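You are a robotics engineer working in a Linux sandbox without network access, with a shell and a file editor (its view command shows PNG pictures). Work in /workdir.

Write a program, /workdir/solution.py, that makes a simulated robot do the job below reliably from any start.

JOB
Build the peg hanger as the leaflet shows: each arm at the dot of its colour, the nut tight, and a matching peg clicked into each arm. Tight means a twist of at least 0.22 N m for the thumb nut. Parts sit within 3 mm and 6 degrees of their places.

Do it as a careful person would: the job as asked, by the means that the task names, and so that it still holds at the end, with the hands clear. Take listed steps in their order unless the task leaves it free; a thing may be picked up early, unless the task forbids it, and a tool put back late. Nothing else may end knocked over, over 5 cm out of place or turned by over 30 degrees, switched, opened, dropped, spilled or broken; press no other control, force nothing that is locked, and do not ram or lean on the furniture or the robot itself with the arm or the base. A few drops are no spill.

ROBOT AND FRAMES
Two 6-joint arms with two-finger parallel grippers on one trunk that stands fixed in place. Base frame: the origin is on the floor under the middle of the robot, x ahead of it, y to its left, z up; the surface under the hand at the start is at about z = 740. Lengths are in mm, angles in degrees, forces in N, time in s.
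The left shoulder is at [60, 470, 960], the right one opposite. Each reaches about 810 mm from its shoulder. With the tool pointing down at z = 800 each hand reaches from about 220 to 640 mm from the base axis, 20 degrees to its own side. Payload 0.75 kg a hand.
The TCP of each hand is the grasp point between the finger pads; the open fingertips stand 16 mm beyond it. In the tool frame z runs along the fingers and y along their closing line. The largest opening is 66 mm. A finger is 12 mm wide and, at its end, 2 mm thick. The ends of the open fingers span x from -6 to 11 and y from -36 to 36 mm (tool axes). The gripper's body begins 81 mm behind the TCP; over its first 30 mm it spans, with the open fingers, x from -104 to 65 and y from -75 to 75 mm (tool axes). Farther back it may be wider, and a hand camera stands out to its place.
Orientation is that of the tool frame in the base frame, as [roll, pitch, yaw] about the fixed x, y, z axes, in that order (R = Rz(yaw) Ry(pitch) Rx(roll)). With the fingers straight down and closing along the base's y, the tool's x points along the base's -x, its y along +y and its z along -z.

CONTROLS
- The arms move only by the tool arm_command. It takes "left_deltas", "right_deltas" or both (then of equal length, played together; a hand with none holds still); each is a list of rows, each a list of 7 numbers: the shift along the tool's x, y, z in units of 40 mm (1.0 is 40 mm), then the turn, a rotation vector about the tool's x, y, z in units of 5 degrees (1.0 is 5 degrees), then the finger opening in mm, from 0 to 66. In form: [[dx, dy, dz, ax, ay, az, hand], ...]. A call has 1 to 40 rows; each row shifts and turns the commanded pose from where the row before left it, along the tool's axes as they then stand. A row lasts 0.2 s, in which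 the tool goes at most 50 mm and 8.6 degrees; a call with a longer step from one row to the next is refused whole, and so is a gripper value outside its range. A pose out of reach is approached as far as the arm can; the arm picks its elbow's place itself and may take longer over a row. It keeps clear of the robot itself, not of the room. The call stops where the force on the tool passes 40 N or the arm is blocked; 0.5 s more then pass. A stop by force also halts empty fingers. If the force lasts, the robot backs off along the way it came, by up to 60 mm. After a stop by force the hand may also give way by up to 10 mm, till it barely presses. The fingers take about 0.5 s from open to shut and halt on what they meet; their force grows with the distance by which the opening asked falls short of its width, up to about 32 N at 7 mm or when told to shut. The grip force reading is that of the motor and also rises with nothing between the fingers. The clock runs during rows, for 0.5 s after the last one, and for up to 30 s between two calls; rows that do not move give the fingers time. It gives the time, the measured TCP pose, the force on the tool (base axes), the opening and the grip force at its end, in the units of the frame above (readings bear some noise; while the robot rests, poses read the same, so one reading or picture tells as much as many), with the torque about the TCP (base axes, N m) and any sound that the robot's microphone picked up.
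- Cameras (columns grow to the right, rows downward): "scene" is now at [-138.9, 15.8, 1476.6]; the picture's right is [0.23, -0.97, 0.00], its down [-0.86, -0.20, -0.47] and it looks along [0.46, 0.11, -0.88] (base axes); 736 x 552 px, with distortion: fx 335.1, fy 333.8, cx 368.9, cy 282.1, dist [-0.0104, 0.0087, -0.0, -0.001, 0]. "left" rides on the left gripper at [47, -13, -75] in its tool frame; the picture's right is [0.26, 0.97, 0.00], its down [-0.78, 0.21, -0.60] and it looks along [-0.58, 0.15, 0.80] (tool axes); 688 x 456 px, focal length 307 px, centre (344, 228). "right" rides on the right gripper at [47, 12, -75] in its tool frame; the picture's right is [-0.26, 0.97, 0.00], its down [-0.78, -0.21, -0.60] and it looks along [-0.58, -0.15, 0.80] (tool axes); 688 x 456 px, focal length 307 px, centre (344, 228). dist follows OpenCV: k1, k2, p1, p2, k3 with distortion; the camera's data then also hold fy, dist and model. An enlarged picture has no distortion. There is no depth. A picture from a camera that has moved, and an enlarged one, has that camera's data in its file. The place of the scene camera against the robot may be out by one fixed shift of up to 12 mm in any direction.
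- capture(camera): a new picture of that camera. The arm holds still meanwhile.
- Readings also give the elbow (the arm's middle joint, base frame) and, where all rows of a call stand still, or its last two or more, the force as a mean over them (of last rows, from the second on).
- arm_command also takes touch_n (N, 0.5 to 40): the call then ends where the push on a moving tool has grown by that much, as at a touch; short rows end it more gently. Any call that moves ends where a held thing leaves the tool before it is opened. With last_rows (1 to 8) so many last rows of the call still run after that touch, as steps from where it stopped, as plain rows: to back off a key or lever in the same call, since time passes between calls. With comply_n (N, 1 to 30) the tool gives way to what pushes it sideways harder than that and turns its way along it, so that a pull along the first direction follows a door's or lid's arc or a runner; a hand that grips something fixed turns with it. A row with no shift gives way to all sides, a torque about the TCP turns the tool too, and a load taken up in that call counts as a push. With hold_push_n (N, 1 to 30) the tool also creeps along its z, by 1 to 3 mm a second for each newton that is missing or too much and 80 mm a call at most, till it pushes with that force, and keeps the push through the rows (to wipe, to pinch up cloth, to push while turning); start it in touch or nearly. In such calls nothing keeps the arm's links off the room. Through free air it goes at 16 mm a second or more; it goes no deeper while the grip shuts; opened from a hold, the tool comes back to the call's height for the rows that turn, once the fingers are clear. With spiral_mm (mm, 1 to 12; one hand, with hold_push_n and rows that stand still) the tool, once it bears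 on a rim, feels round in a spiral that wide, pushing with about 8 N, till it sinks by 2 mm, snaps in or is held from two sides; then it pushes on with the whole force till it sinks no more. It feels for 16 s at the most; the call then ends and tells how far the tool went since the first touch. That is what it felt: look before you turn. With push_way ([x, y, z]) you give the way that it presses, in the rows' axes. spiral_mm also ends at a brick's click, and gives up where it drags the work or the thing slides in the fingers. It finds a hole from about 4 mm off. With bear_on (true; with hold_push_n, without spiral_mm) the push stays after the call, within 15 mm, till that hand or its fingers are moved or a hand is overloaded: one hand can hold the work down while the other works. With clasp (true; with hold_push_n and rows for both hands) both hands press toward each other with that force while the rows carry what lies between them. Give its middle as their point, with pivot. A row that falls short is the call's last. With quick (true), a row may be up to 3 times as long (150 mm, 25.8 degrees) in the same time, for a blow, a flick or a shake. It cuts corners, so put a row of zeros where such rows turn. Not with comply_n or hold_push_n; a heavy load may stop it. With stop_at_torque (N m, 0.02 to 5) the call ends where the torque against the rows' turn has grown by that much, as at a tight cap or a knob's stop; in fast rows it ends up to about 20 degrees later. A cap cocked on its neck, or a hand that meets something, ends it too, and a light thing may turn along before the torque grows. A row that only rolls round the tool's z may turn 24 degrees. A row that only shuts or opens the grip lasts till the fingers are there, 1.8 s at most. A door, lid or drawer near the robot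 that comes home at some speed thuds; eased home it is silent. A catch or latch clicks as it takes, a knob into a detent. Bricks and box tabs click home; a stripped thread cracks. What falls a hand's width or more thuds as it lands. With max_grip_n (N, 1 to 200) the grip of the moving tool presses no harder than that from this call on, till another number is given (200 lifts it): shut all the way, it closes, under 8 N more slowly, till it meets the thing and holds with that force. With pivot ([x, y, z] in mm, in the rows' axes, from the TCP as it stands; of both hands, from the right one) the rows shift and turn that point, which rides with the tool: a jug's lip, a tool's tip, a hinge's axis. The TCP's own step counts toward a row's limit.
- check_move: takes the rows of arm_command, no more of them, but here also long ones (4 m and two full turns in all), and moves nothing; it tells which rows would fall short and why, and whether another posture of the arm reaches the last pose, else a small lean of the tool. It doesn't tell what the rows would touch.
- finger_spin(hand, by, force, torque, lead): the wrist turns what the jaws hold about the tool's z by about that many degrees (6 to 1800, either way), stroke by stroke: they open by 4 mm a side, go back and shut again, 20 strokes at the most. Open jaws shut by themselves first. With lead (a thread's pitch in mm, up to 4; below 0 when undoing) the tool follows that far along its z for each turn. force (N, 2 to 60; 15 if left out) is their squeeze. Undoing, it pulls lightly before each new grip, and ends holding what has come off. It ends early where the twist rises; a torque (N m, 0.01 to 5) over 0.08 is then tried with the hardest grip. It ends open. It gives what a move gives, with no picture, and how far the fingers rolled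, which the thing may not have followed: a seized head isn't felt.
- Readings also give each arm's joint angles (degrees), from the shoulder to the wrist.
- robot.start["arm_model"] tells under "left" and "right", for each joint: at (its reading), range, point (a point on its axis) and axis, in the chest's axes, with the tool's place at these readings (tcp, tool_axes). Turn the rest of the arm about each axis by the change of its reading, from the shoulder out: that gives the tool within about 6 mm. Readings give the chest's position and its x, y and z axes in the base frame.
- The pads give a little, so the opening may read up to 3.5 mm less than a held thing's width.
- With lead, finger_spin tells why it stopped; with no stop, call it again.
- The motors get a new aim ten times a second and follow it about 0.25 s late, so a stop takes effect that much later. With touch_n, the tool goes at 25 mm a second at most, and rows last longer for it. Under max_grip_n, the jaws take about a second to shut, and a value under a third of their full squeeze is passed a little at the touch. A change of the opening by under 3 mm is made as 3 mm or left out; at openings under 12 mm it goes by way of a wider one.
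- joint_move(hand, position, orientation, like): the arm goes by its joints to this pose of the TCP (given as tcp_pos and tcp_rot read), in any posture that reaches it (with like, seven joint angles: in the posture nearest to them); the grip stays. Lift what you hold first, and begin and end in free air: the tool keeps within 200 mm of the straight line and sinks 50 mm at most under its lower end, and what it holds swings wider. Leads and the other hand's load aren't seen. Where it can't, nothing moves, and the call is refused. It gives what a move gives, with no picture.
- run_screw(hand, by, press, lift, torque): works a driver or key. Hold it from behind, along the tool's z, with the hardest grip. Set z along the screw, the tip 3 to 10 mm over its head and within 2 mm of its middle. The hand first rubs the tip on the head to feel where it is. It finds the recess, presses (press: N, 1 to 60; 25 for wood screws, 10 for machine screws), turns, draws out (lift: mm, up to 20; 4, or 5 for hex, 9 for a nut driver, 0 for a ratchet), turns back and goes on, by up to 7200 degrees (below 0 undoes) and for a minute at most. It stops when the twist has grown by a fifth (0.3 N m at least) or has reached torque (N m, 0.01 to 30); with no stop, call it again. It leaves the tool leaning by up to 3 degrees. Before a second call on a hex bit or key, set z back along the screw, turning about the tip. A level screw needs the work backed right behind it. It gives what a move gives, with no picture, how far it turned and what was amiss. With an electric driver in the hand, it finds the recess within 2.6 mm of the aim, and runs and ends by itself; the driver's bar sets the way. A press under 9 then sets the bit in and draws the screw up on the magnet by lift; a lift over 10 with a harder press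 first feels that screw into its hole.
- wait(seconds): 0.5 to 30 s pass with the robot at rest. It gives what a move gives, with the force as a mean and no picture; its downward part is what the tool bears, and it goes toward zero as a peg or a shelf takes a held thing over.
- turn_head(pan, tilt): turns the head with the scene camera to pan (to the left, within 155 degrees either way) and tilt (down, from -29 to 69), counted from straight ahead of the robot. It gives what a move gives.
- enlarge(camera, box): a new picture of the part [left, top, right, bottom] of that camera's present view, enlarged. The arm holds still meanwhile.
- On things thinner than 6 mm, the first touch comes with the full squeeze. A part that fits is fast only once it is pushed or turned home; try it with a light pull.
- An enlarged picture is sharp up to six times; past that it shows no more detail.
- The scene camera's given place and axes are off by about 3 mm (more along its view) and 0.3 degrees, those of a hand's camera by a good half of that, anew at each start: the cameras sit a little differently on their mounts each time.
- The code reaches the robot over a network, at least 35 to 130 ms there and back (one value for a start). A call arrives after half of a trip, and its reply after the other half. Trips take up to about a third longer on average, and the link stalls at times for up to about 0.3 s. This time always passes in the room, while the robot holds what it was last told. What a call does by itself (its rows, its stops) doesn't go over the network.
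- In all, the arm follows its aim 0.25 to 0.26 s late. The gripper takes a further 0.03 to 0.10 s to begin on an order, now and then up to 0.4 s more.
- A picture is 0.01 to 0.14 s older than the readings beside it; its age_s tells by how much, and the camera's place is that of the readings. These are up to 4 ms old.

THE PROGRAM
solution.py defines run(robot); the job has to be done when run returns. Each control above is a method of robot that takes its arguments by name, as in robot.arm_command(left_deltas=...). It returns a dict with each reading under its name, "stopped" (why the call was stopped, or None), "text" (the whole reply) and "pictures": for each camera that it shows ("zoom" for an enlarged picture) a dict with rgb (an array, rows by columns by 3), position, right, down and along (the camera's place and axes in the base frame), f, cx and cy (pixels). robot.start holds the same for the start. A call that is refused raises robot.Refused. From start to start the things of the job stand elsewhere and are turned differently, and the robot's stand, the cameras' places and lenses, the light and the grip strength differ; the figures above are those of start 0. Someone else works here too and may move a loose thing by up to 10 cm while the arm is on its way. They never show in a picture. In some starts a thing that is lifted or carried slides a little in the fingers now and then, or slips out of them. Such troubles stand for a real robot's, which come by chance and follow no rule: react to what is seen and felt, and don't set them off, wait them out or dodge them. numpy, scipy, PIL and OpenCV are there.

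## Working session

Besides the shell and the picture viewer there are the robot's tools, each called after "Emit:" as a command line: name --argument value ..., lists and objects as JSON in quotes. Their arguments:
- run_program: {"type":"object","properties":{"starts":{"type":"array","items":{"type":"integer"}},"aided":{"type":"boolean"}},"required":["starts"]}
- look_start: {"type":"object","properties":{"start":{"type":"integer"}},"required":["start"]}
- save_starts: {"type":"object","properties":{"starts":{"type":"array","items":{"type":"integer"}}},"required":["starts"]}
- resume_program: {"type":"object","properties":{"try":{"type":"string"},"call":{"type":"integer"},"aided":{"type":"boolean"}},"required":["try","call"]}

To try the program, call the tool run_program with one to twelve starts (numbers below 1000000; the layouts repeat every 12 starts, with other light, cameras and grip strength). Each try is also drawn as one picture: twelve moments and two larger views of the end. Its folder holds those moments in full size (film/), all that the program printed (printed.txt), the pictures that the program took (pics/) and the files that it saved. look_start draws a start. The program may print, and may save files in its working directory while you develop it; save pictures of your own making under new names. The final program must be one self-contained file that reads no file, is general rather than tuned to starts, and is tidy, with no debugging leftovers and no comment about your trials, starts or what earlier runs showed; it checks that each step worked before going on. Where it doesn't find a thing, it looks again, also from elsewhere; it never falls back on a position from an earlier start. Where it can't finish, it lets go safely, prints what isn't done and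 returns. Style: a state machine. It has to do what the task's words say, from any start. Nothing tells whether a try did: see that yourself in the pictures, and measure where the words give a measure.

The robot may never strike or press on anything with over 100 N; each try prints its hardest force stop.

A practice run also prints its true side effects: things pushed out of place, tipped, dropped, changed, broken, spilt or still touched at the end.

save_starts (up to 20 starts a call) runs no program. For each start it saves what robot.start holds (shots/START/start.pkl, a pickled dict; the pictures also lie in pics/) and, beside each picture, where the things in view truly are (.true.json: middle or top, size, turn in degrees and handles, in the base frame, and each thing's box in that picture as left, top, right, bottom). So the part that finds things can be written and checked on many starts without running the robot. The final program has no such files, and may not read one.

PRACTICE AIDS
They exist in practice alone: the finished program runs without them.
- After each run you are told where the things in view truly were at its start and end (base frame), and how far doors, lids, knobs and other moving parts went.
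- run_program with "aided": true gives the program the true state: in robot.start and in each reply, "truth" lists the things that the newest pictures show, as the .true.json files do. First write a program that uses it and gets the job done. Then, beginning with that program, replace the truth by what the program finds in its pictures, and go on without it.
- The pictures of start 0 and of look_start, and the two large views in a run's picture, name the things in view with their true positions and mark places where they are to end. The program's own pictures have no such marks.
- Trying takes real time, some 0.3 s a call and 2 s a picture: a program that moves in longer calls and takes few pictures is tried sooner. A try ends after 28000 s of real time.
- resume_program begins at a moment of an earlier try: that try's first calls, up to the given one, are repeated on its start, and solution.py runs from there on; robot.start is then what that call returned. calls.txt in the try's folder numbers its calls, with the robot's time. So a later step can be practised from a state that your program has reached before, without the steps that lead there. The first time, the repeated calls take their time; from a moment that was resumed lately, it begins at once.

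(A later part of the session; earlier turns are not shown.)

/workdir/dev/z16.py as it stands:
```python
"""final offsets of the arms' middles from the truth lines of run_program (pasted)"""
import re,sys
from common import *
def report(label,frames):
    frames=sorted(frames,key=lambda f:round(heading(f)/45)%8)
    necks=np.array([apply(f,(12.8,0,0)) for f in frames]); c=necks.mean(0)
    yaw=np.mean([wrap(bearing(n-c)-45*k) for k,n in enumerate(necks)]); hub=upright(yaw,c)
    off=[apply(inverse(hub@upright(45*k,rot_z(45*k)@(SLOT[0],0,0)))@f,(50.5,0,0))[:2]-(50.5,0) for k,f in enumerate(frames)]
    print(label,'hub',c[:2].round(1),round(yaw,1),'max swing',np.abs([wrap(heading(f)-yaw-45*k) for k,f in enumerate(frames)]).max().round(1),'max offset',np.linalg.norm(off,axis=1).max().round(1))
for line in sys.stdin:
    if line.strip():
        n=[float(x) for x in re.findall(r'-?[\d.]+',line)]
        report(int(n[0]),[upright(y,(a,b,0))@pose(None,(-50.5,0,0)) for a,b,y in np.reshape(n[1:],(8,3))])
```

Emit:
run_program --starts '[50,56,58,37]'

```text
start 50: the program ran to its end; ended at 1104 s after 892 calls; force stops 0; side effects: none; picture: runs/037_start50/film.png
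truly, at the start (base frame, mm): hanger arm middle [558.0, 231.0, 749.0], turned -117.0 degrees; hanger arm middle [433.0, 131.0, 749.0], turned 164.0 degrees; hanger arm middle [331.0, 308.0, 749.0], turned 30.0 degrees; hanger arm middle [683.0, 229.0, 749.0], turned -95.0 degrees; hanger arm middle [464.0, 313.0, 749.0], turned 3.0 degrees; hanger arm middle [524.0, 353.0, 749.0], turned 0.0 degrees; hanger arm middle [647.0, 130.0, 749.0], turned -161.0 degrees; hanger arm middle [405.0, 195.0, 749.0], turned 16.0 degrees; clamping disc middle [304.0, 34.0, 744.0], turned 112.0 degrees; swivel peg middle [523.0, -316.0, 785.0], turned -109.0 degrees; swivel peg middle [561.0, -380.0, 785.0], turned -109.0 degrees; swivel peg middle [554.0, -226.0, 785.0], turned -109.0 degrees; swivel peg middle [592.0, -289.0, 785.0], turned -109.0 degrees; swivel peg middle [607.0, -244.0, 785.0], turned -109.0 degrees; swivel peg middle [539.0, -271.0, 785.0], turned -109.0 degrees; swivel peg middle [576.0, -334.0, 785.0], turned -109.0 degrees
truly, at the end (base frame, mm): hanger arm middle [521.0, 75.0, 828.0], turned 89.0 degrees; hanger arm middle [469.0, 55.0, 828.0], turned 134.0 degrees; hanger arm middle [595.0, -1.0, 828.0], turned -3.0 degrees; hanger arm middle [467.0, -51.0, 828.0], turned -136.0 degrees; hanger arm middle [519.0, -74.0, 828.0], turned -92.0 degrees; hanger arm middle [573.0, -54.0, 828.0], turned -47.0 degrees; hanger arm middle [445.0, 1.0, 828.0], turned -180.0 degrees; hanger arm middle [575.0, 52.0, 828.0], turned 42.0 degrees; clamping disc middle [521.0, 1.0, 837.0], turned 169.0 degrees; swivel peg middle [518.0, -116.0, 863.0], turned -92.0 degrees; swivel peg middle [440.0, 85.0, 863.0], turned -47.0 degrees; swivel peg middle [636.0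, -3.0, 863.0], turned -51.0 degrees; swivel peg middle [437.0, -80.0, 863.0], turned -137.0 degrees; swivel peg middle [522.0, 116.0, 863.0], turned 91.0 degrees; swivel peg middle [601.0, -84.0, 863.0], turned -47.0 degrees; swivel peg middle [404.0, 1.0, 863.0], turned 0.0 degrees
Setback: the green arm sits too askew in the left hand
Setback: the left hand missed the red arm
Setback: the blue arm is not where it was
The peg hanger is built.

start 56: the program ran to its end; ended at 1131 s after 928 calls; force stops 0; side effects: none; picture: runs/037_start56/film.png
truly, at the start (base frame, mm): hanger arm middle [623.0, 267.0, 749.0], turned 18.0 degrees; hanger arm middle [517.0, 197.0, 749.0], turned -8.0 degrees; hanger arm middle [559.0, 397.0, 749.0], turned -14.0 degrees; hanger arm middle [639.0, 344.0, 749.0], turned 0.0 degrees; hanger arm middle [376.0, 259.0, 749.0], turned -11.0 degrees; hanger arm middle [779.0, 431.0, 749.0], turned 169.0 degrees; hanger arm middle [717.0, 275.0, 749.0], turned 93.0 degrees; hanger arm middle [484.0, 325.0, 749.0], turned -2.0 degrees; clamping disc middle [386.0, -56.0, 744.0], turned 113.0 degrees; swivel peg middle [547.0, -271.0, 785.0], turned -119.0 degrees; swivel peg middle [573.0, -340.0, 785.0], turned -119.0 degrees; swivel peg middle [593.0, -187.0, 785.0], turned -119.0 degrees; swivel peg middle [619.0, -256.0, 785.0], turned -119.0 degrees; swivel peg middle [642.0, -214.0, 785.0], turned -119.0 degrees; swivel peg middle [570.0, -229.0, 785.0], turned -119.0 degrees; swivel peg middle [596.0, -298.0, 785.0], turned -119.0 degrees
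truly, at the end (base frame, mm): hanger arm middle [570.0, -24.0, 828.0], turned -91.0 degrees; hanger arm middle [623.0, -3.0, 828.0], turned -46.0 degrees; hanger arm middle [645.0, 51.0, 828.0], turned 0.0 degrees; hanger arm middle [518.0, -1.0, 828.0], turned -136.0 degrees; hanger arm middle [571.0, 126.0, 828.0], turned 90.0 degrees; hanger arm middle [518.0, 104.0, 828.0], turned 135.0 degrees; hanger arm middle [496.0, 52.0, 828.0], turned 179.0 degrees; hanger arm middle [623.0, 105.0, 828.0], turned 46.0 degrees; clamping disc middle [570.0, 50.0, 837.0], turned 19.0 degrees; swivel peg middle [571.0, 167.0, 863.0], turned 89.0 degrees; swivel peg middle [488.0, 133.0, 863.0], turned -43.0 degrees; swivel peg middle [687.0, 51.0, 863.0], turned -44.0 degrees; swivel peg middle [652.0, 134.0, 863.0], turned 42.0 degrees; swivel peg middle [569.0, -65.0, 863.0], turned -93.0 degrees; swivel peg middle [651.0, -33.0, 863.0], turned -41.0 degrees; swivel peg middle [455.0, 52.0, 863.0], turned 3.0 degrees
The peg hanger is built.

start 58: the program ran to its end; ended at 1245 s after 935 calls; force stops 0; side effects: none; picture: runs/037_start58/film.png
truly, at the start (base frame, mm): hanger arm middle [662.0, 282.0, 749.0], turned -71.0 degrees; hanger arm middle [538.0, 157.0, 749.0], turned 154.0 degrees; hanger arm middle [533.0, 402.0, 749.0], turned 122.0 degrees; hanger arm middle [765.0, 321.0, 749.0], turned 86.0 degrees; hanger arm middle [528.0, 292.0, 749.0], turned 13.0 degrees; hanger arm middle [679.0, 412.0, 749.0], turned -127.0 degrees; hanger arm middle [676.0, 182.0, 749.0], turned -154.0 degrees; hanger arm middle [404.0, 124.0, 749.0], turned -13.0 degrees; clamping disc middle [329.0, -182.0, 744.0], turned -34.0 degrees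; swivel peg middle [553.0, -293.0, 785.0], turned -101.0 degrees; swivel peg middle [598.0, -351.0, 785.0], turned -101.0 degrees; swivel peg middle [571.0, -199.0, 785.0], turned -101.0 degrees; swivel peg middle [617.0, -257.0, 785.0], turned -101.0 degrees; swivel peg middle [626.0, -210.0, 785.0], turned -101.0 degrees; swivel peg middle [562.0, -246.0, 785.0], turned -101.0 degrees; swivel peg middle [608.0, -304.0, 785.0], turned -101.0 degrees
truly, at the end (base frame, mm): hanger arm middle [570.0, -75.0, 828.0], turned -91.0 degrees; hanger arm middle [623.0, -53.0, 828.0], turned -46.0 degrees; hanger arm middle [645.0, 0.0, 828.0], turned 1.0 degrees; hanger arm middle [518.0, -53.0, 828.0], turned -136.0 degrees; hanger arm middle [571.0, 75.0, 828.0], turned 90.0 degrees; hanger arm middle [517.0, 53.0, 828.0], turned 136.0 degrees; hanger arm middle [496.0, 1.0, 828.0], turned 178.0 degrees; hanger arm middle [624.0, 53.0, 828.0], turned 45.0 degrees; clamping disc middle [572.0, 0.0, 837.0], turned -150.0 degrees; swivel peg middle [569.0, -116.0, 863.0], turned -94.0 degrees; swivel peg middle [651.0, -83.0, 863.0], turned -147.0 degrees; swivel peg middle [686.0, 1.0, 863.0], turned -49.0 degrees; swivel peg middle [653.0, 82.0, 862.0], turned 42.0 degrees; swivel peg middle [571.0, 117.0, 863.0], turned 94.0 degrees; swivel peg middle [488.0, 82.0, 863.0], turned -45.0 degrees; swivel peg middle [454.0, 3.0, 863.0], turned -2.0 degrees
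Setback: the right hand was stopped in row 8 (right hand): the held thing left the tool; the commanded pose is now the measured one
Setback: the right hand cannot reach that far
The peg hanger is built.

start 37: the program ran to its end; ended at 997 s after 839 calls; force stops 0; side effects: none; picture: runs/037_start37/film.png
truly, at the start (base frame, mm): hanger arm middle [588.0, 250.0, 749.0], turned 180.0 degrees; hanger arm middle [500.0, 166.0, 749.0], turned 76.0 degrees; hanger arm middle [493.0, 426.0, 749.0], turned -95.0 degrees; hanger arm middle [600.0, 332.0, 749.0], turned 1.0 degrees; hanger arm middle [405.0, 165.0, 749.0], turned 24.0 degrees; hanger arm middle [629.0, 414.0, 749.0], turned -21.0 degrees; hanger arm middle [648.0, 144.0, 749.0], turned -37.0 degrees; hanger arm middle [407.0, 263.0, 749.0], turned 26.0 degrees; clamping disc middle [362.0, -113.0, 744.0], turned 29.0 degrees; swivel peg middle [590.0, -282.0, 785.0], turned -99.0 degrees; swivel peg middle [638.0, -338.0, 785.0], turned -99.0 degrees; swivel peg middle [605.0, -187.0, 785.0], turned -99.0 degrees; swivel peg middle [653.0, -244.0, 785.0], turned -99.0 degrees; swivel peg middle [660.0, -196.0, 785.0], turned -99.0 degrees; swivel peg middle [597.0, -235.0, 785.0], turned -99.0 degrees; swivel peg middle [645.0, -291.0, 785.0], turned -99.0 degrees
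truly, at the end (base frame, mm): hanger arm middle [519.0, 74.0, 828.0], turned 89.0 degrees; hanger arm middle [466.0, 51.0, 828.0], turned 135.0 degrees; hanger arm middle [595.0, -1.0, 828.0], turned -1.0 degrees; hanger arm middle [573.0, 51.0, 828.0], turned 44.0 degrees; hanger arm middle [520.0, -76.0, 828.0], turned -90.0 degrees; hanger arm middle [573.0, -54.0, 828.0], turned -45.0 degrees; hanger arm middle [445.0, -1.0, 828.0], turned 179.0 degrees; hanger arm middle [467.0, -54.0, 828.0], turned -135.0 degrees; clamping disc middle [520.0, -2.0, 837.0], turned 92.0 degrees; swivel peg middle [519.0, -117.0, 863.0], turned -92.0 degrees; swivel peg middle [437.0, 80.0, 863.0], turned -47.0 degrees; swivel peg middle [636.0, -2.0, 863.0], turned -51.0 degrees; swivel peg middle [438.0, -83.0, 863.0], turned 41.0 degrees; swivel peg middle [521.0, 114.0, 863.0], turned 89.0 degrees; swivel peg middle [602.0, -83.0, 863.0], turned -38.0 degrees; swivel peg middle [404.0, 0.0, 863.0], turned -6.0 degrees
The peg hanger is built.
```

```bash
cd /workdir; cd dev; python3 z16.py <<'EOF'
50 521 75 89 469 55 134 595 -1 -3 467 -51 -136 519 -74 -92 573 -54 -47 445 1 -180 575 52 42
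56 570 -24 -91 623 -3 -46 645 51 0 518 -1 -136 571 126 90 518 104 135 496 52 179 623 105 46
58 570 -75 -91 623 -53 -46 645 0 1 518 -53 -136 571 75 90 517 53 136 496 1 178 624 53 45
37 519 74 89 466 51 135 595 -1 -1 573 51 44 520 -76 -90 573 -54 -45 445 -1 179 467 -54 -135
EOF
cd ..; ls runs/037_start58 runs/037_start58/film; ls runs/037_start58/pics | tail -8; head -c 1500 runs/037_start58/calls.txt; echo; grep -c . runs/037_start58/calls.txt; grep -n -i -E "left the tool|stopped" runs/037_start58/calls.txt | cut -c1-200 | head -20
```

```text
50 hub [520.5   0.8] -0.5 max swing 2.5 max offset 1.7
56 hub [570.8  51.1] -0.1 max swing 1.1 max offset 1.4
58 hub [570.8  -0.1] -0.0 max swing 2.0 max offset 1.1
37 hub [519.6  -1.2] 0.8 max swing 1.8 max offset 2.0
runs/037_start58:
calls.txt
film
film.png
pics
printed.txt
solution.py

runs/037_start58/film:
00_0s.png
01_33s.png
02_92s.png
03_139s.png
04_193s.png
05_296s.png
06_420s.png
07_653s.png
08_769s.png
09_899s.png
10_1109s.png
11_1245s.png
991_zoom.json
991_zoom.png
992_zoom.json
992_zoom.png
993_zoom.json
993_zoom.png
994_zoom.json
994_zoom.png
1 2.8 s joint_move
2 5.6 s joint_move
3 6.8 s turn_head
4 6.9 s capture
5 7.1 s enlarge
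6 10.5 s arm_command
7 10.6 s enlarge
8 12.9 s arm_command
9 13.1 s enlarge
10 16.0 s arm_command
11 16.2 s enlarge
12 19.9 s arm_command
13 20.0 s enlarge
14 23.2 s arm_command
15 23.3 s enlarge
16 26.7 s arm_command
17 26.8 s enlarge
18 30.0 s arm_command
19 30.2 s enlarge
20 32.6 s arm_command
21 32.7 s enlarge
22 36.0 s arm_command
23 36.1 s enlarge
24 39.9 s arm_command
25 40.0 s enlarge
26 43.2 s arm_command
27 43.5 s enlarge
28 47.8 s arm_command
29 47.9 s enlarge
30 48.2 s enlarge
31 49.1 s enlarge
32 53.2 s arm_command
33 53.3 s enlarge
34 54.8 s arm_command
35 55.6 s arm_command
36 56.6 s arm_command
37 57.7 s arm_command
38 62.7 s arm_command
39 63.8 s arm_command
40 64.6 s arm_command
41 66.5 s arm_command
42 70.4 s arm_command
43 71.2 s joint_move
44 74.3 s arm_command
45 74.4 s enlarge
46 75.9 s arm_command
47 76.8 s arm_command
48 77.7 s arm_command
49 78.7 s arm_command
50 86.2 s arm_command
51 86.3 s enlarge
52 86.5 s enlarge
53 87.7 s arm_command
54 88.6 s arm_command
55 88.8 s enlarge
56 88.9 s enlarge
57 90.2 s arm_command
58 91.0 s arm_command
59 91.8 s arm_command
60 91.9 s enlarge
61 92.1 s enlarge
62 93.3 s arm_command
63 98.0 s arm_command
64 98.9 s joint_move
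65 99.0 s enlarge
66 99.3 s enlarge
67 99.6 s enlarge
68 104.2 s arm_command
69 104.3 s enlarge
70 105.8 s arm_command
71 106.6 s arm_command
72 107.5 s arm_command
73 108.3 s arm_command
74 109.2 s arm_comma
935
```

View /workdir/runs/037_start58/film.png

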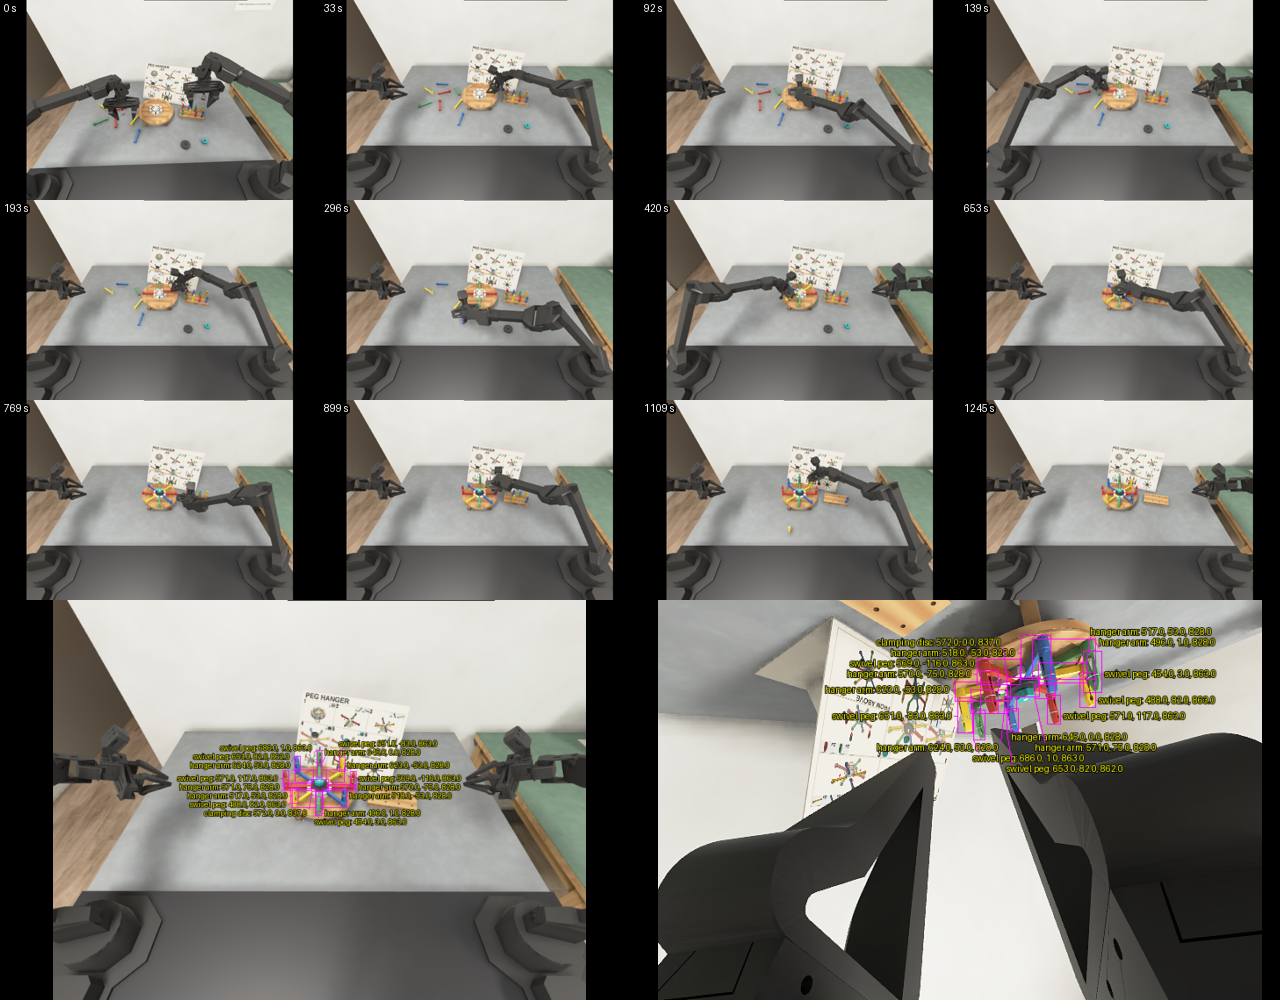

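```bash
cd /workdir && cat > dev/z17.py <<'EOF'
"""the last whole-stand picture of each try"""
import glob,sys,cv2,json,numpy as np
ims=[]
for d in sorted(glob.glob('/workdir/runs/%s_*'%sys.argv[1])):
    fs=sorted(glob.glob(d+'/pics/*_zoom.png'),key=lambda f:int(f.split('/')[-1].split('_')[0]))
    im=cv2.imread(fs[-4]); im=cv2.resize(im,(736,552)); cv2.putText(im,d.split('/')[-1],(5,22),0,.7,(0,0,0),2); ims.append(im)
while len(ims)%2: ims.append(ims[0]*0)
cv2.imwrite('/workdir/m1.png',np.vstack([np.hstack(ims[i:i+2]) for i in range(0,len(ims),2)]))
EOF
python3 dev/z17.py 037
```

```text
(no output)
```

View /workdir/m1.png

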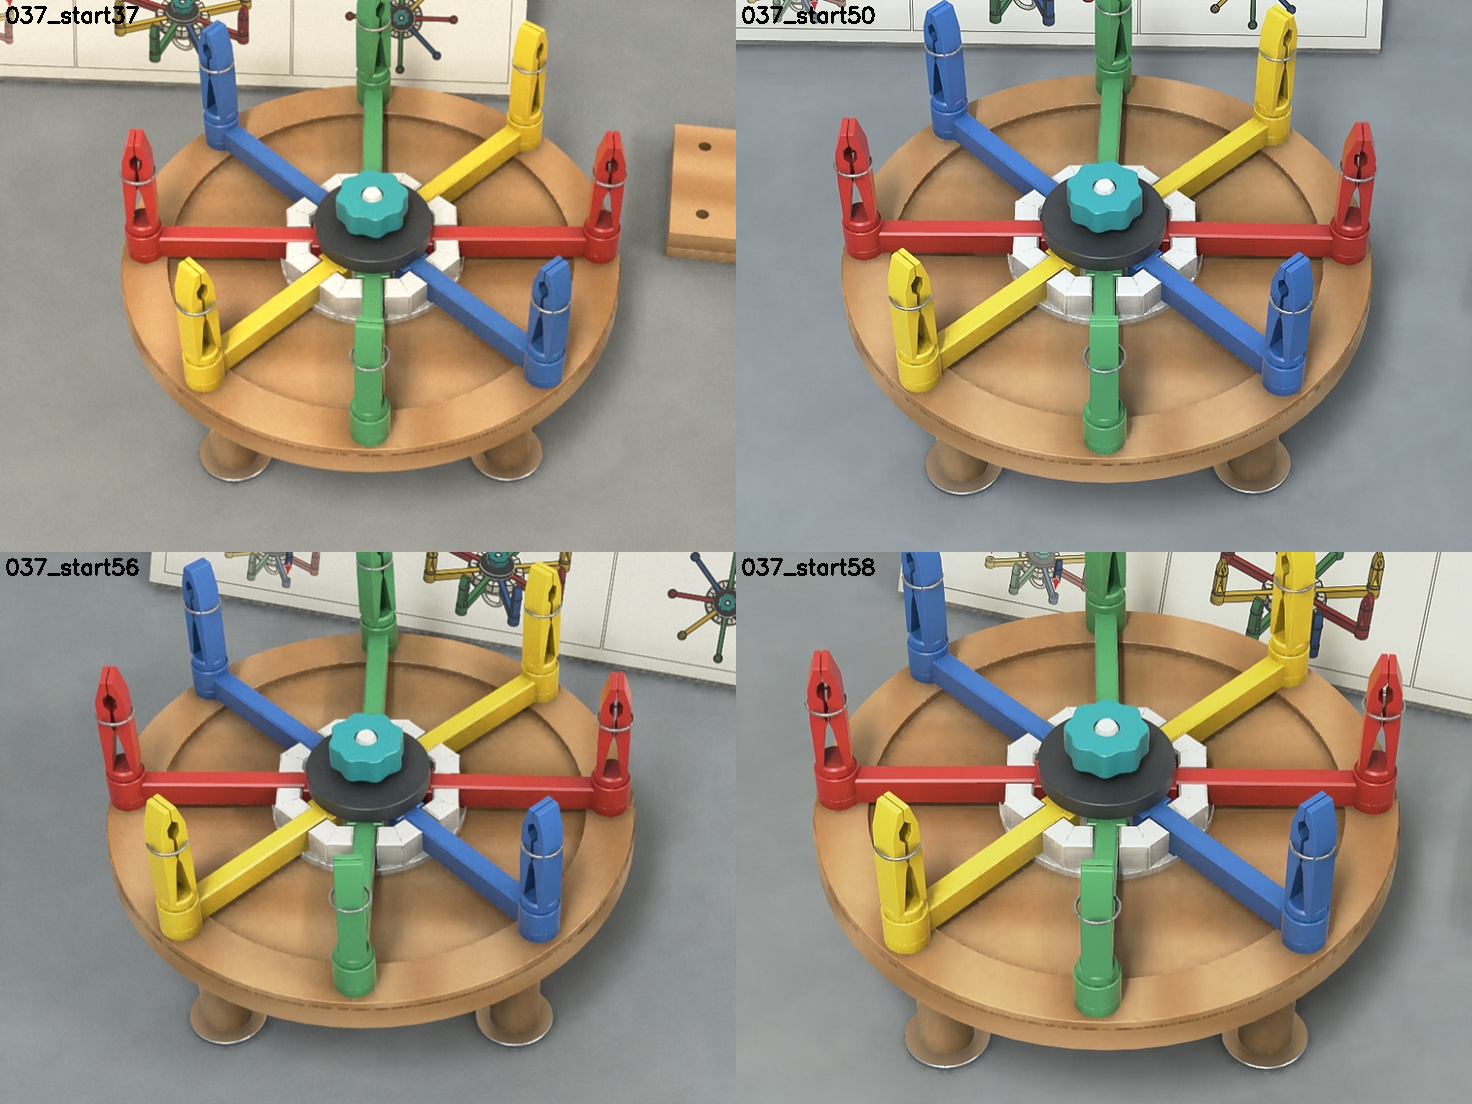

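Emit:
run_program --starts '[39,40,41,42]'

```text
start 39: the program ran to its end; ended at 1074 s after 823 calls; force stops 0; side effects: none; picture: runs/038_start39/film.png
truly, at the start (base frame, mm): hanger arm middle [583.0, 184.0, 749.0], turned -2.0 degrees; hanger arm middle [361.0, 14.0, 749.0], turned 28.0 degrees; hanger arm middle [269.0, 269.0, 749.0], turned -166.0 degrees; hanger arm middle [495.0, 293.0, 749.0], turned -5.0 degrees; hanger arm middle [459.0, 234.0, 749.0], turned 1.0 degrees; hanger arm middle [742.0, 320.0, 749.0], turned -141.0 degrees; hanger arm middle [522.0, 95.0, 749.0], turned -24.0 degrees; hanger arm middle [366.0, 127.0, 749.0], turned 8.0 degrees; clamping disc middle [371.0, -255.0, 744.0], turned 102.0 degrees; swivel peg middle [536.0, -281.0, 785.0], turned -89.0 degrees; swivel peg middle [593.0, -328.0, 785.0], turned -89.0 degrees; swivel peg middle [534.0, -185.0, 785.0], turned -89.0 degrees; swivel peg middle [591.0, -232.0, 785.0], turned -89.0 degrees; swivel peg middle [590.0, -184.0, 785.0], turned -89.0 degrees; swivel peg middle [535.0, -233.0, 785.0], turned -89.0 degrees; swivel peg middle [592.0, -280.0, 785.0], turned -89.0 degrees
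truly, at the end (base frame, mm): hanger arm middle [521.0, -125.0, 828.0], turned -90.0 degrees; hanger arm middle [573.0, -103.0, 828.0], turned -45.0 degrees; hanger arm middle [595.0, -51.0, 828.0], turned -2.0 degrees; hanger arm middle [573.0, 3.0, 828.0], turned 46.0 degrees; hanger arm middle [520.0, 25.0, 828.0], turned 90.0 degrees; hanger arm middle [467.0, 3.0, 828.0], turned 135.0 degrees; hanger arm middle [445.0, -50.0, 828.0], turned -180.0 degrees; hanger arm middle [468.0, -103.0, 828.0], turned -135.0 degrees; clamping disc middle [522.0, -50.0, 837.0], turned -18.0 degrees; swivel peg middle [520.0, 66.0, 863.0], turned -128.0 degrees; swivel peg middle [603.0, -132.0, 863.0], turned -45.0 degrees; swivel peg middle [404.0, -51.0, 863.0], turned 178.0 degrees; swivel peg middle [439.0, -132.0, 863.0], turned -138.0 degrees; swivel peg middle [521.0, -166.0, 863.0], turned -89.0 degrees; swivel peg middle [438.0, 31.0, 863.0], turned -43.0 degrees; swivel peg middle [636.0, -52.0, 863.0], turned -138.0 degrees
Setback: the red arm is not where it was
The peg hanger is built.

start 40: the program ran to its end; ended at 1011 s after 839 calls; force stops 0; side effects: none; picture: runs/038_start40/film.png
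truly, at the start (base frame, mm): hanger arm middle [589.0, 242.0, 749.0], turned 0.0 degrees; hanger arm middle [398.0, 206.0, 749.0], turned -156.0 degrees; hanger arm middle [473.0, 429.0, 749.0], turned -83.0 degrees; hanger arm middle [653.0, 320.0, 749.0], turned 21.0 degrees; hanger arm middle [460.0, 302.0, 749.0], turned -21.0 degrees; hanger arm middle [535.0, 398.0, 749.0], turned 74.0 degrees; hanger arm middle [631.0, 180.0, 749.0], turned -176.0 degrees; hanger arm middle [496.0, 207.0, 749.0], turned -65.0 degrees; clamping disc middle [326.0, -124.0, 744.0], turned 106.0 degrees; swivel peg middle [514.0, -317.0, 785.0], turned -123.0 degrees; swivel peg middle [535.0, -388.0, 785.0], turned -123.0 degrees; swivel peg middle [566.0, -237.0, 785.0], turned -123.0 degrees; swivel peg middle [587.0, -307.0, 785.0], turned -123.0 degrees; swivel peg middle [613.0, -267.0, 785.0], turned -123.0 degrees; swivel peg middle [540.0, -277.0, 785.0], turned -123.0 degrees; swivel peg middle [561.0, -348.0, 785.0], turned -123.0 degrees
truly, at the end (base frame, mm): hanger arm middle [521.0, 75.0, 828.0], turned 88.0 degrees; hanger arm middle [467.0, 53.0, 828.0], turned 134.0 degrees; hanger arm middle [595.0, -1.0, 828.0], turned -1.0 degrees; hanger arm middle [468.0, -53.0, 828.0], turned -134.0 degrees; hanger arm middle [521.0, -75.0, 828.0], turned -89.0 degrees; hanger arm middle [573.0, -53.0, 828.0], turned -44.0 degrees; hanger arm middle [445.0, 0.0, 828.0], turned -179.0 degrees; hanger arm middle [573.0, 54.0, 828.0], turned 47.0 degrees; clamping disc middle [520.0, 0.0, 837.0], turned -169.0 degrees; swivel peg middle [521.0, -116.0, 863.0], turned -93.0 degrees; swivel peg middle [439.0, 82.0, 863.0], turned -46.0 degrees; swivel peg middle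 [636.0, -2.0, 863.0], turned -50.0 degrees; swivel peg middle [439.0, -83.0, 863.0], turned -134.0 degrees; swivel peg middle [523.0, 116.0, 863.0], turned 91.0 degrees; swivel peg middle [603.0, -82.0, 863.0], turned -43.0 degrees; swivel peg middle [404.0, -1.0, 863.0], turned -1.0 degrees
Setback: the red arm is not where it was
The peg hanger is built.

start 41: the program ran to its end; ended at 1024 s after 854 calls; force stops 0; side effects: none; picture: runs/038_start41/film.png
truly, at the start (base frame, mm): hanger arm middle [660.0, 254.0, 749.0], turned -21.0 degrees; hanger arm middle [471.0, 271.0, 749.0], turned -96.0 degrees; hanger arm middle [440.0, 450.0, 749.0], turned -15.0 degrees; hanger arm middle [635.0, 353.0, 749.0], turned -11.0 degrees; hanger arm middle [510.0, 361.0, 749.0], turned -4.0 degrees; hanger arm middle [618.0, 448.0, 749.0], turned 31.0 degrees; hanger arm middle [560.0, 258.0, 749.0], turned 121.0 degrees; hanger arm middle [304.0, 355.0, 749.0], turned -19.0 degrees; clamping disc middle [300.0, -142.0, 744.0], turned 105.0 degrees; swivel peg middle [524.0, -203.0, 785.0], turned -101.0 degrees; swivel peg middle [569.0, -261.0, 785.0], turned -101.0 degrees; swivel peg middle [543.0, -109.0, 785.0], turned -101.0 degrees; swivel peg middle [588.0, -167.0, 785.0], turned -101.0 degrees; swivel peg middle [598.0, -120.0, 785.0], turned -101.0 degrees; swivel peg middle [533.0, -156.0, 785.0], turned -101.0 degrees; swivel peg middle [579.0, -214.0, 785.0], turned -101.0 degrees
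truly, at the end (base frame, mm): hanger arm middle [520.0, 25.0, 828.0], turned -90.0 degrees; hanger arm middle [468.0, 154.0, 828.0], turned 135.0 degrees; hanger arm middle [595.0, 99.0, 828.0], turned -2.0 degrees; hanger arm middle [466.0, 49.0, 828.0], turned -137.0 degrees; hanger arm middle [522.0, 175.0, 828.0], turned 88.0 degrees; hanger arm middle [573.0, 47.0, 828.0], turned -46.0 degrees; hanger arm middle [445.0, 101.0, 828.0], turned 180.0 degrees; hanger arm middle [574.0, 153.0, 828.0], turned 44.0 degrees; clamping disc middle [521.0, 100.0, 837.0], turned -122.0 degrees; swivel peg middle [523.0, 216.0, 863.0], turned 89.0 degrees; swivel peg middle [439.0, 182.0, 863.0], turned -45.0 degrees; swivel peg middle [636.0, 97.0, 863.0], turned 30.0 degrees; swivel peg middle [603.0, 181.0, 863.0], turned 42.0 degrees; swivel peg middle [520.0, -16.0, 863.0], turned -92.0 degrees; swivel peg middle [602.0, 17.0, 863.0], turned -43.0 degrees; swivel peg middle [404.0, 102.0, 863.0], turned 3.0 degrees
The peg hanger is built.

start 42: the program ran to its end; ended at 1197 s after 929 calls; force stops 0; side effects: none; picture: runs/038_start42/film.png
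truly, at the start (base frame, mm): hanger arm middle [623.0, 200.0, 749.0], turned -2.0 degrees; hanger arm middle [337.0, 63.0, 749.0], turned 91.0 degrees; hanger arm middle [323.0, 292.0, 749.0], turned -16.0 degrees; hanger arm middle [586.0, 246.0, 749.0], turned 0.0 degrees; hanger arm middle [443.0, 270.0, 749.0], turned 22.0 degrees; hanger arm middle [498.0, 368.0, 749.0], turned -149.0 degrees; hanger arm middle [469.0, 100.0, 749.0], turned 139.0 degrees; hanger arm middle [416.0, 203.0, 749.0], turned -14.0 degrees; clamping disc middle [738.0, -293.0, 744.0], turned -58.0 degrees; swivel peg middle [508.0, -339.0, 785.0], turned -99.0 degrees; swivel peg middle [556.0, -395.0, 785.0], turned -99.0 degrees; swivel peg middle [522.0, -244.0, 785.0], turned -99.0 degrees; swivel peg middle [570.0, -300.0, 785.0], turned -99.0 degrees; swivel peg middle [578.0, -253.0, 785.0], turned -99.0 degrees; swivel peg middle [515.0, -292.0, 785.0], turned -99.0 degrees; swivel peg middle [563.0, -348.0, 785.0], turned -99.0 degrees
truly, at the end (base frame, mm): hanger arm middle [519.0, 25.0, 828.0], turned 90.0 degrees; hanger arm middle [572.0, -103.0, 828.0], turned -46.0 degrees; hanger arm middle [445.0, -49.0, 828.0], turned 179.0 degrees; hanger arm middle [466.0, -102.0, 828.0], turned -135.0 degrees; hanger arm middle [519.0, -125.0, 828.0], turned -90.0 degrees; hanger arm middle [467.0, 4.0, 828.0], turned 133.0 degrees; hanger arm middle [594.0, -51.0, 828.0], turned -2.0 degrees; hanger arm middle [572.0, 3.0, 828.0], turned 46.0 degrees; clamping disc middle [520.0, -50.0, 837.0], turned -11.0 degrees; swivel peg middle [519.0, -166.0, 863.0], turned -92.0 degrees; swivel peg middle [439.0, 34.0, 863.0], turned -52.0 degrees; swivel peg middle [404.0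, -48.0, 863.0], turned 179.0 degrees; swivel peg middle [437.0, -131.0, 863.0], turned -133.0 degrees; swivel peg middle [519.0, 65.0, 863.0], turned -129.0 degrees; swivel peg middle [600.0, -132.0, 863.0], turned -44.0 degrees; swivel peg middle [635.0, -52.0, 863.0], turned -143.0 degrees
Setback: the left hand cannot reach that far
The peg hanger is built.
```

```bash
cd /workdir; cat src/[0-9]*.py | cmp - solution.py && cmp solution.py runs/038_start42/solution.py && echo same; cd dev; python3 z16.py <<'EOF'
39 521 -125 -90 573 -103 -45 595 -51 -2 573 3 46 520 25 90 467 3 135 445 -50 -180 468 -103 -135
40 521 75 88 467 53 134 595 -1 -1 468 -53 -134 521 -75 -89 573 -53 -44 445 0 -179 573 54 47
41 520 25 -90 468 154 135 595 99 -2 466 49 -137 522 175 88 573 47 -46 445 101 180 574 153 44
42 519 25 90 572 -103 -46 445 -49 179 466 -102 -135 519 -125 -90 467 4 133 594 -51 -2 572 3 46
EOF
python3 z17.py 038
```

```text
same
39 hub [520.3 -50. ] 0.3 max swing 2.3 max offset 1.4
40 hub [520.1  -0. ] -0.2 max swing 2.2 max offset 1.2
41 hub [520.3 100.5] -0.6 max swing 1.4 max offset 1.2
42 hub [519.3 -49.8] -0.2 max swing 1.8 max offset 1.0
```

View /workdir/m1.png

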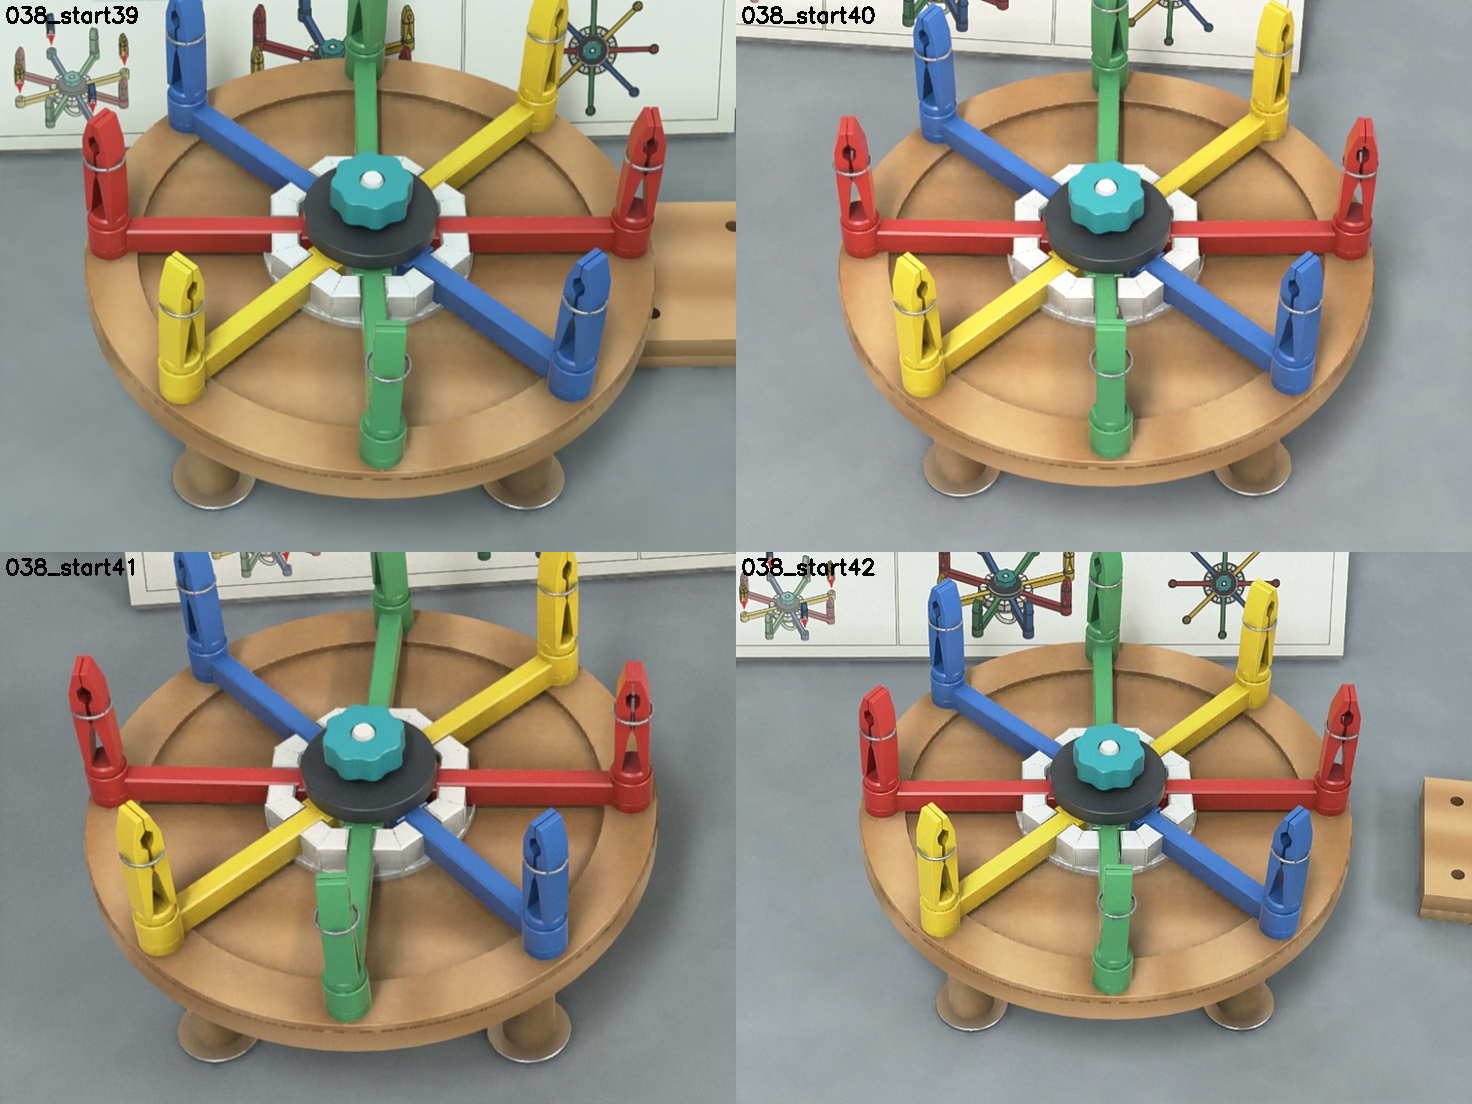

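Emit:
run_program --starts '[43,45,48,59]'

```text
start 43: the program ran to its end; ended at 628 s after 508 calls; force stops 0; side effects: none; picture: runs/039_start43/film.png
truly, at the start (base frame, mm): hanger arm middle [578.0, 228.0, 749.0], turned 180.0 degrees; hanger arm middle [394.0, 164.0, 749.0], turned -5.0 degrees; hanger arm middle [401.0, 406.0, 749.0], turned -138.0 degrees; hanger arm middle [623.0, 284.0, 749.0], turned 13.0 degrees; hanger arm middle [442.0, 283.0, 749.0], turned 3.0 degrees; hanger arm middle [587.0, 420.0, 749.0], turned -40.0 degrees; hanger arm middle [723.0, 195.0, 749.0], turned -5.0 degrees; hanger arm middle [443.0, 245.0, 749.0], turned -1.0 degrees; clamping disc middle [295.0, -51.0, 744.0], turned 170.0 degrees; swivel peg middle [489.0, -268.0, 785.0], turned -101.0 degrees; swivel peg middle [535.0, -327.0, 785.0], turned -101.0 degrees; swivel peg middle [508.0, -174.0, 785.0], turned -101.0 degrees; swivel peg middle [554.0, -232.0, 785.0], turned -101.0 degrees; swivel peg middle [563.0, -185.0, 785.0], turned -101.0 degrees; swivel peg middle [499.0, -221.0, 785.0], turned -101.0 degrees; swivel peg middle [544.0, -279.0, 785.0], turned -101.0 degrees
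truly, at the end (base frame, mm): hanger arm middle [519.0, 74.0, 828.0], turned 90.0 degrees; hanger arm middle [466.0, 51.0, 828.0], turned 135.0 degrees; hanger arm middle [594.0, -2.0, 828.0], turned -1.0 degrees; hanger arm middle [466.0, -54.0, 828.0], turned -136.0 degrees; hanger arm middle [519.0, -76.0, 828.0], turned -90.0 degrees; hanger arm middle [573.0, -54.0, 828.0], turned -44.0 degrees; hanger arm middle [444.0, 0.0, 828.0], turned 178.0 degrees; hanger arm middle [572.0, 52.0, 828.0], turned 45.0 degrees; clamping disc middle [519.0, -1.0, 837.0], turned 166.0 degrees; swivel peg middle [489.0, -268.0, 785.0], turned -101.0 degrees; swivel peg middle [535.0, -327.0, 785.0], turned -101.0 degrees; swivel peg middle [508.0, -174.0, 785.0], turned -101.0 degrees; swivel peg middle [554.0, -232.0, 785.0], turned -101.0 degrees; swivel peg middle [563.0, -185.0, 785.0], turned -101.0 degrees; swivel peg middle [499.0, -221.0, 785.0], turned -101.0 degrees; swivel peg middle [544.0, -279.0, 785.0], turned -101.0 degrees
Setback: the red arm is not where it was
Setback: the dark disc is not home
Setback: the dark disc is not where it was
Setback: the dark disc is not home
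Setback: the dark disc is not where it was
Setback: the dark disc is not home
Setback: the dark disc sits too askew in the right hand
No dark disc is in sight and within reach.
No dark disc is in sight and within reach.
Not done: dark disc (step 4), teal nut (step 5), green peg (step 6), red peg (step 6), red peg (step 6), green peg (step 6), yellow peg (step 7), blue peg (step 7), blue peg (step 7), yellow peg (step 7), tightening the nut (step 5)

start 45: the program ran to its end; ended at 1210 s after 915 calls; force stops 0; side effects: none; picture: runs/039_start45/film.png
truly, at the start (base frame, mm): hanger arm middle [639.0, 242.0, 749.0], turned 0.0 degrees; hanger arm middle [480.0, 196.0, 749.0], turned 178.0 degrees; hanger arm middle [307.0, 302.0, 749.0], turned 92.0 degrees; hanger arm middle [666.0, 281.0, 749.0], turned 6.0 degrees; hanger arm middle [570.0, 354.0, 749.0], turned 95.0 degrees; hanger arm middle [694.0, 378.0, 749.0], turned 62.0 degrees; hanger arm middle [613.0, 157.0, 749.0], turned 55.0 degrees; hanger arm middle [410.0, 113.0, 749.0], turned -11.0 degrees; clamping disc middle [403.0, -115.0, 744.0], turned 172.0 degrees; swivel peg middle [561.0, -294.0, 785.0], turned -103.0 degrees; swivel peg middle [605.0, -353.0, 785.0], turned -103.0 degrees; swivel peg middle [582.0, -200.0, 785.0], turned -103.0 degrees; swivel peg middle [626.0, -259.0, 785.0], turned -103.0 degrees; swivel peg middle [637.0, -213.0, 785.0], turned -103.0 degrees; swivel peg middle [571.0, -247.0, 785.0], turned -103.0 degrees; swivel peg middle [616.0, -306.0, 785.0], turned -103.0 degrees
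truly, at the end (base frame, mm): hanger arm middle [570.0, -75.0, 828.0], turned -91.0 degrees; hanger arm middle [622.0, -54.0, 828.0], turned -47.0 degrees; hanger arm middle [645.0, -1.0, 828.0], turned -2.0 degrees; hanger arm middle [517.0, -51.0, 828.0], turned -137.0 degrees; hanger arm middle [571.0, 75.0, 828.0], turned 90.0 degrees; hanger arm middle [519.0, 54.0, 828.0], turned 133.0 degrees; hanger arm middle [495.0, 1.0, 828.0], turned 180.0 degrees; hanger arm middle [624.0, 53.0, 828.0], turned 44.0 degrees; clamping disc middle [571.0, 0.0, 837.0], turned -169.0 degrees; swivel peg middle [569.0, -117.0, 863.0], turned -91.0 degrees; swivel peg middle [491.0, 84.0, 863.0], turned -46.0 degrees; swivel peg middle [686.0, -3.0, 863.0], turned -51.0 degrees; swivel peg middle [654.0, 81.0, 863.0], turned 44.0 degrees; swivel peg middle [572.0, 116.0, 863.0], turned 94.0 degrees; swivel peg middle [650.0, -84.0, 863.0], turned -44.0 degrees; swivel peg middle [454.0, 1.0, 863.0], turned 1.0 degrees
Setback: the yellow arm is not where it was
Setback: the red peg is not where it was
The peg hanger is built.

start 48: the program ran to its end; ended at 823 s after 602 calls; force stops 0; side effects: none; picture: runs/039_start48/film.png
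truly, at the start (base frame, mm): hanger arm middle [618.0, 296.0, 749.0], turned 5.0 degrees; hanger arm middle [444.0, 181.0, 749.0], turned 179.0 degrees; hanger arm middle [438.0, 443.0, 749.0], turned 150.0 degrees; hanger arm middle [603.0, 351.0, 749.0], turned -8.0 degrees; hanger arm middle [482.0, 236.0, 749.0], turned 18.0 degrees; hanger arm middle [600.0, 480.0, 749.0], turned 94.0 degrees; hanger arm middle [655.0, 192.0, 749.0], turned -72.0 degrees; hanger arm middle [460.0, 314.0, 749.0], turned -4.0 degrees; clamping disc middle [316.0, -251.0, 744.0], turned -135.0 degrees; swivel peg middle [579.0, -193.0, 785.0], turned -82.0 degrees; swivel peg middle [641.0, -233.0, 785.0], turned -82.0 degrees; swivel peg middle [566.0, -98.0, 785.0], turned -82.0 degrees; swivel peg middle [628.0, -138.0, 785.0], turned -82.0 degrees; swivel peg middle [622.0, -90.0, 785.0], turned -82.0 degrees; swivel peg middle [573.0, -145.0, 785.0], turned -82.0 degrees; swivel peg middle [635.0, -186.0, 785.0], turned -82.0 degrees
truly, at the end (base frame, mm): hanger arm middle [521.0, -26.0, 828.0], turned -90.0 degrees; hanger arm middle [468.0, 103.0, 828.0], turned 134.0 degrees; hanger arm middle [446.0, 50.0, 828.0], turned 179.0 degrees; hanger arm middle [467.0, -3.0, 828.0], turned -137.0 degrees; hanger arm middle [521.0, 124.0, 828.0], turned 88.0 degrees; hanger arm middle [573.0, -4.0, 828.0], turned -47.0 degrees; hanger arm middle [595.0, 48.0, 828.0], turned -2.0 degrees; hanger arm middle [574.0, 101.0, 828.0], turned 42.0 degrees; clamping disc middle [521.0, 48.0, 837.0], turned -58.0 degrees; swivel peg middle [521.0, -67.0, 863.0], turned -92.0 degrees; swivel peg middle [640.0, -234.0, 785.0], turned -83.0 degrees; swivel peg middle [404.0,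 51.0, 863.0], turned 177.0 degrees; swivel peg middle [627.0, -139.0, 785.0], turned -83.0 degrees; swivel peg middle [621.0, -91.0, 785.0], turned -83.0 degrees; swivel peg middle [572.0, -146.0, 785.0], turned -83.0 degrees; swivel peg middle [636.0, 47.0, 863.0], turned 27.0 degrees
No red peg is in sight and within reach.
No red peg is in sight and within reach.
Not done: red peg (step 6), yellow peg (step 7), blue peg (step 7), blue peg (step 7), yellow peg (step 7)

start 59: the program ran to its end; ended at 493 s after 407 calls; force stops 0; side effects: none; picture: runs/039_start59/film.png
truly, at the start (base frame, mm): hanger arm middle [602.0, 273.0, 749.0], turned -118.0 degrees; hanger arm middle [399.0, 115.0, 749.0], turned -179.0 degrees; hanger arm middle [409.0, 417.0, 749.0], turned -169.0 degrees; hanger arm middle [674.0, 272.0, 749.0], turned -105.0 degrees; hanger arm middle [461.0, 311.0, 749.0], turned -23.0 degrees; hanger arm middle [632.0, 434.0, 749.0], turned -22.0 degrees; hanger arm middle [649.0, 162.0, 749.0], turned 36.0 degrees; hanger arm middle [449.0, 216.0, 749.0], turned 118.0 degrees; clamping disc middle [379.0, -182.0, 744.0], turned 129.0 degrees; swivel peg middle [570.0, -276.0, 785.0], turned -118.0 degrees; swivel peg middle [597.0, -345.0, 785.0], turned -118.0 degrees; swivel peg middle [615.0, -191.0, 785.0], turned -118.0 degrees; swivel peg middle [642.0, -260.0, 785.0], turned -118.0 degrees; swivel peg middle [664.0, -217.0, 785.0], turned -118.0 degrees; swivel peg middle [592.0, -234.0, 785.0], turned -118.0 degrees; swivel peg middle [620.0, -302.0, 785.0], turned -118.0 degrees
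truly, at the end (base frame, mm): hanger arm middle [563.0, 96.0, 835.0], turned 97.0 degrees; hanger arm middle [512.0, 67.0, 835.0], turned 142.0 degrees; hanger arm middle [646.0, 30.0, 835.0], turned 7.0 degrees; hanger arm middle [525.0, -37.0, 835.0], turned -128.0 degrees; hanger arm middle [580.0, -53.0, 835.0], turned -83.0 degrees; hanger arm middle [630.0, -25.0, 835.0], turned -38.0 degrees; hanger arm middle [497.0, 12.0, 835.0], turned -173.0 degrees; hanger arm middle [618.0, 80.0, 835.0], turned 52.0 degrees; clamping disc middle [570.0, 21.0, 851.0], turned 125.0 degrees; swivel peg middle [570.0, -276.0, 785.0], turned -118.0 degrees; swivel peg middle [597.0, -345.0, 785.0], turned -118.0 degrees; swivel peg middle [615.0, -191.0, 785.0], turned -118.0 degrees; swivel peg middle [642.0, -260.0, 785.0], turned -118.0 degrees; swivel peg middle [664.0, -217.0, 785.0], turned -118.0 degrees; swivel peg middle [592.0, -234.0, 785.0], turned -118.0 degrees; swivel peg middle [620.0, -302.0, 785.0], turned -118.0 degrees
Setback: the teal nut has slipped in the right hand
No teal nut is in sight and within reach.
No teal nut is in sight and within reach.
Not done: teal nut (step 5), green peg (step 6), red peg (step 6), red peg (step 6), green peg (step 6), yellow peg (step 7), blue peg (step 7), blue peg (step 7), yellow peg (step 7), tightening the nut (step 5)
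```

```bash
cd /workdir; for s in 43 48 59; do ls runs/039_start$s/pics | grep -c png; ls runs/039_start$s/pics | grep png | sort -n | tail -3; done; cat dev/pics.py; cat runs/039_start43/pics/$(ls runs/039_start43/pics | grep json | sort -n | tail -1)
```

```text
190
552_right.png
554_zoom.png
555_zoom.png
194
649_right.png
651_zoom.png
652_zoom.png
133
447_right.png
449_zoom.png
450_zoom.png
# usage: pics.py run:call ... -> the raw pictures
from common import *
ims=[]
for a in sys.argv[1:]:
    r,c=a.split(':'); C=calls(glob.glob('/workdir/runs/'+r+'*')[0]); c=int(c)
    im=callview(C,c).rgb.astype(np.uint8)[:,:,::-1].copy()
    cv2.putText(im,a,(5,22),0,.7,(0,0,255),2); ims.append(cv2.resize(im,(688,round(im.shape[0]*688/im.shape[1])))[:516])
sheet(ims,2 if len(ims)<5 else 3,sc=1 if len(ims)<5 else .8)
{"position": [-120.1, 0.0, 1495.9], "right": [-0.0001, -1.0, 0.0], "down": [-0.7432, 0.0001, -0.669], "along": [0.669, -0.0001, -0.7432], "f": 985.8, "cx": 56.3, "cy": 216.4, "age_s": 0.048}
```

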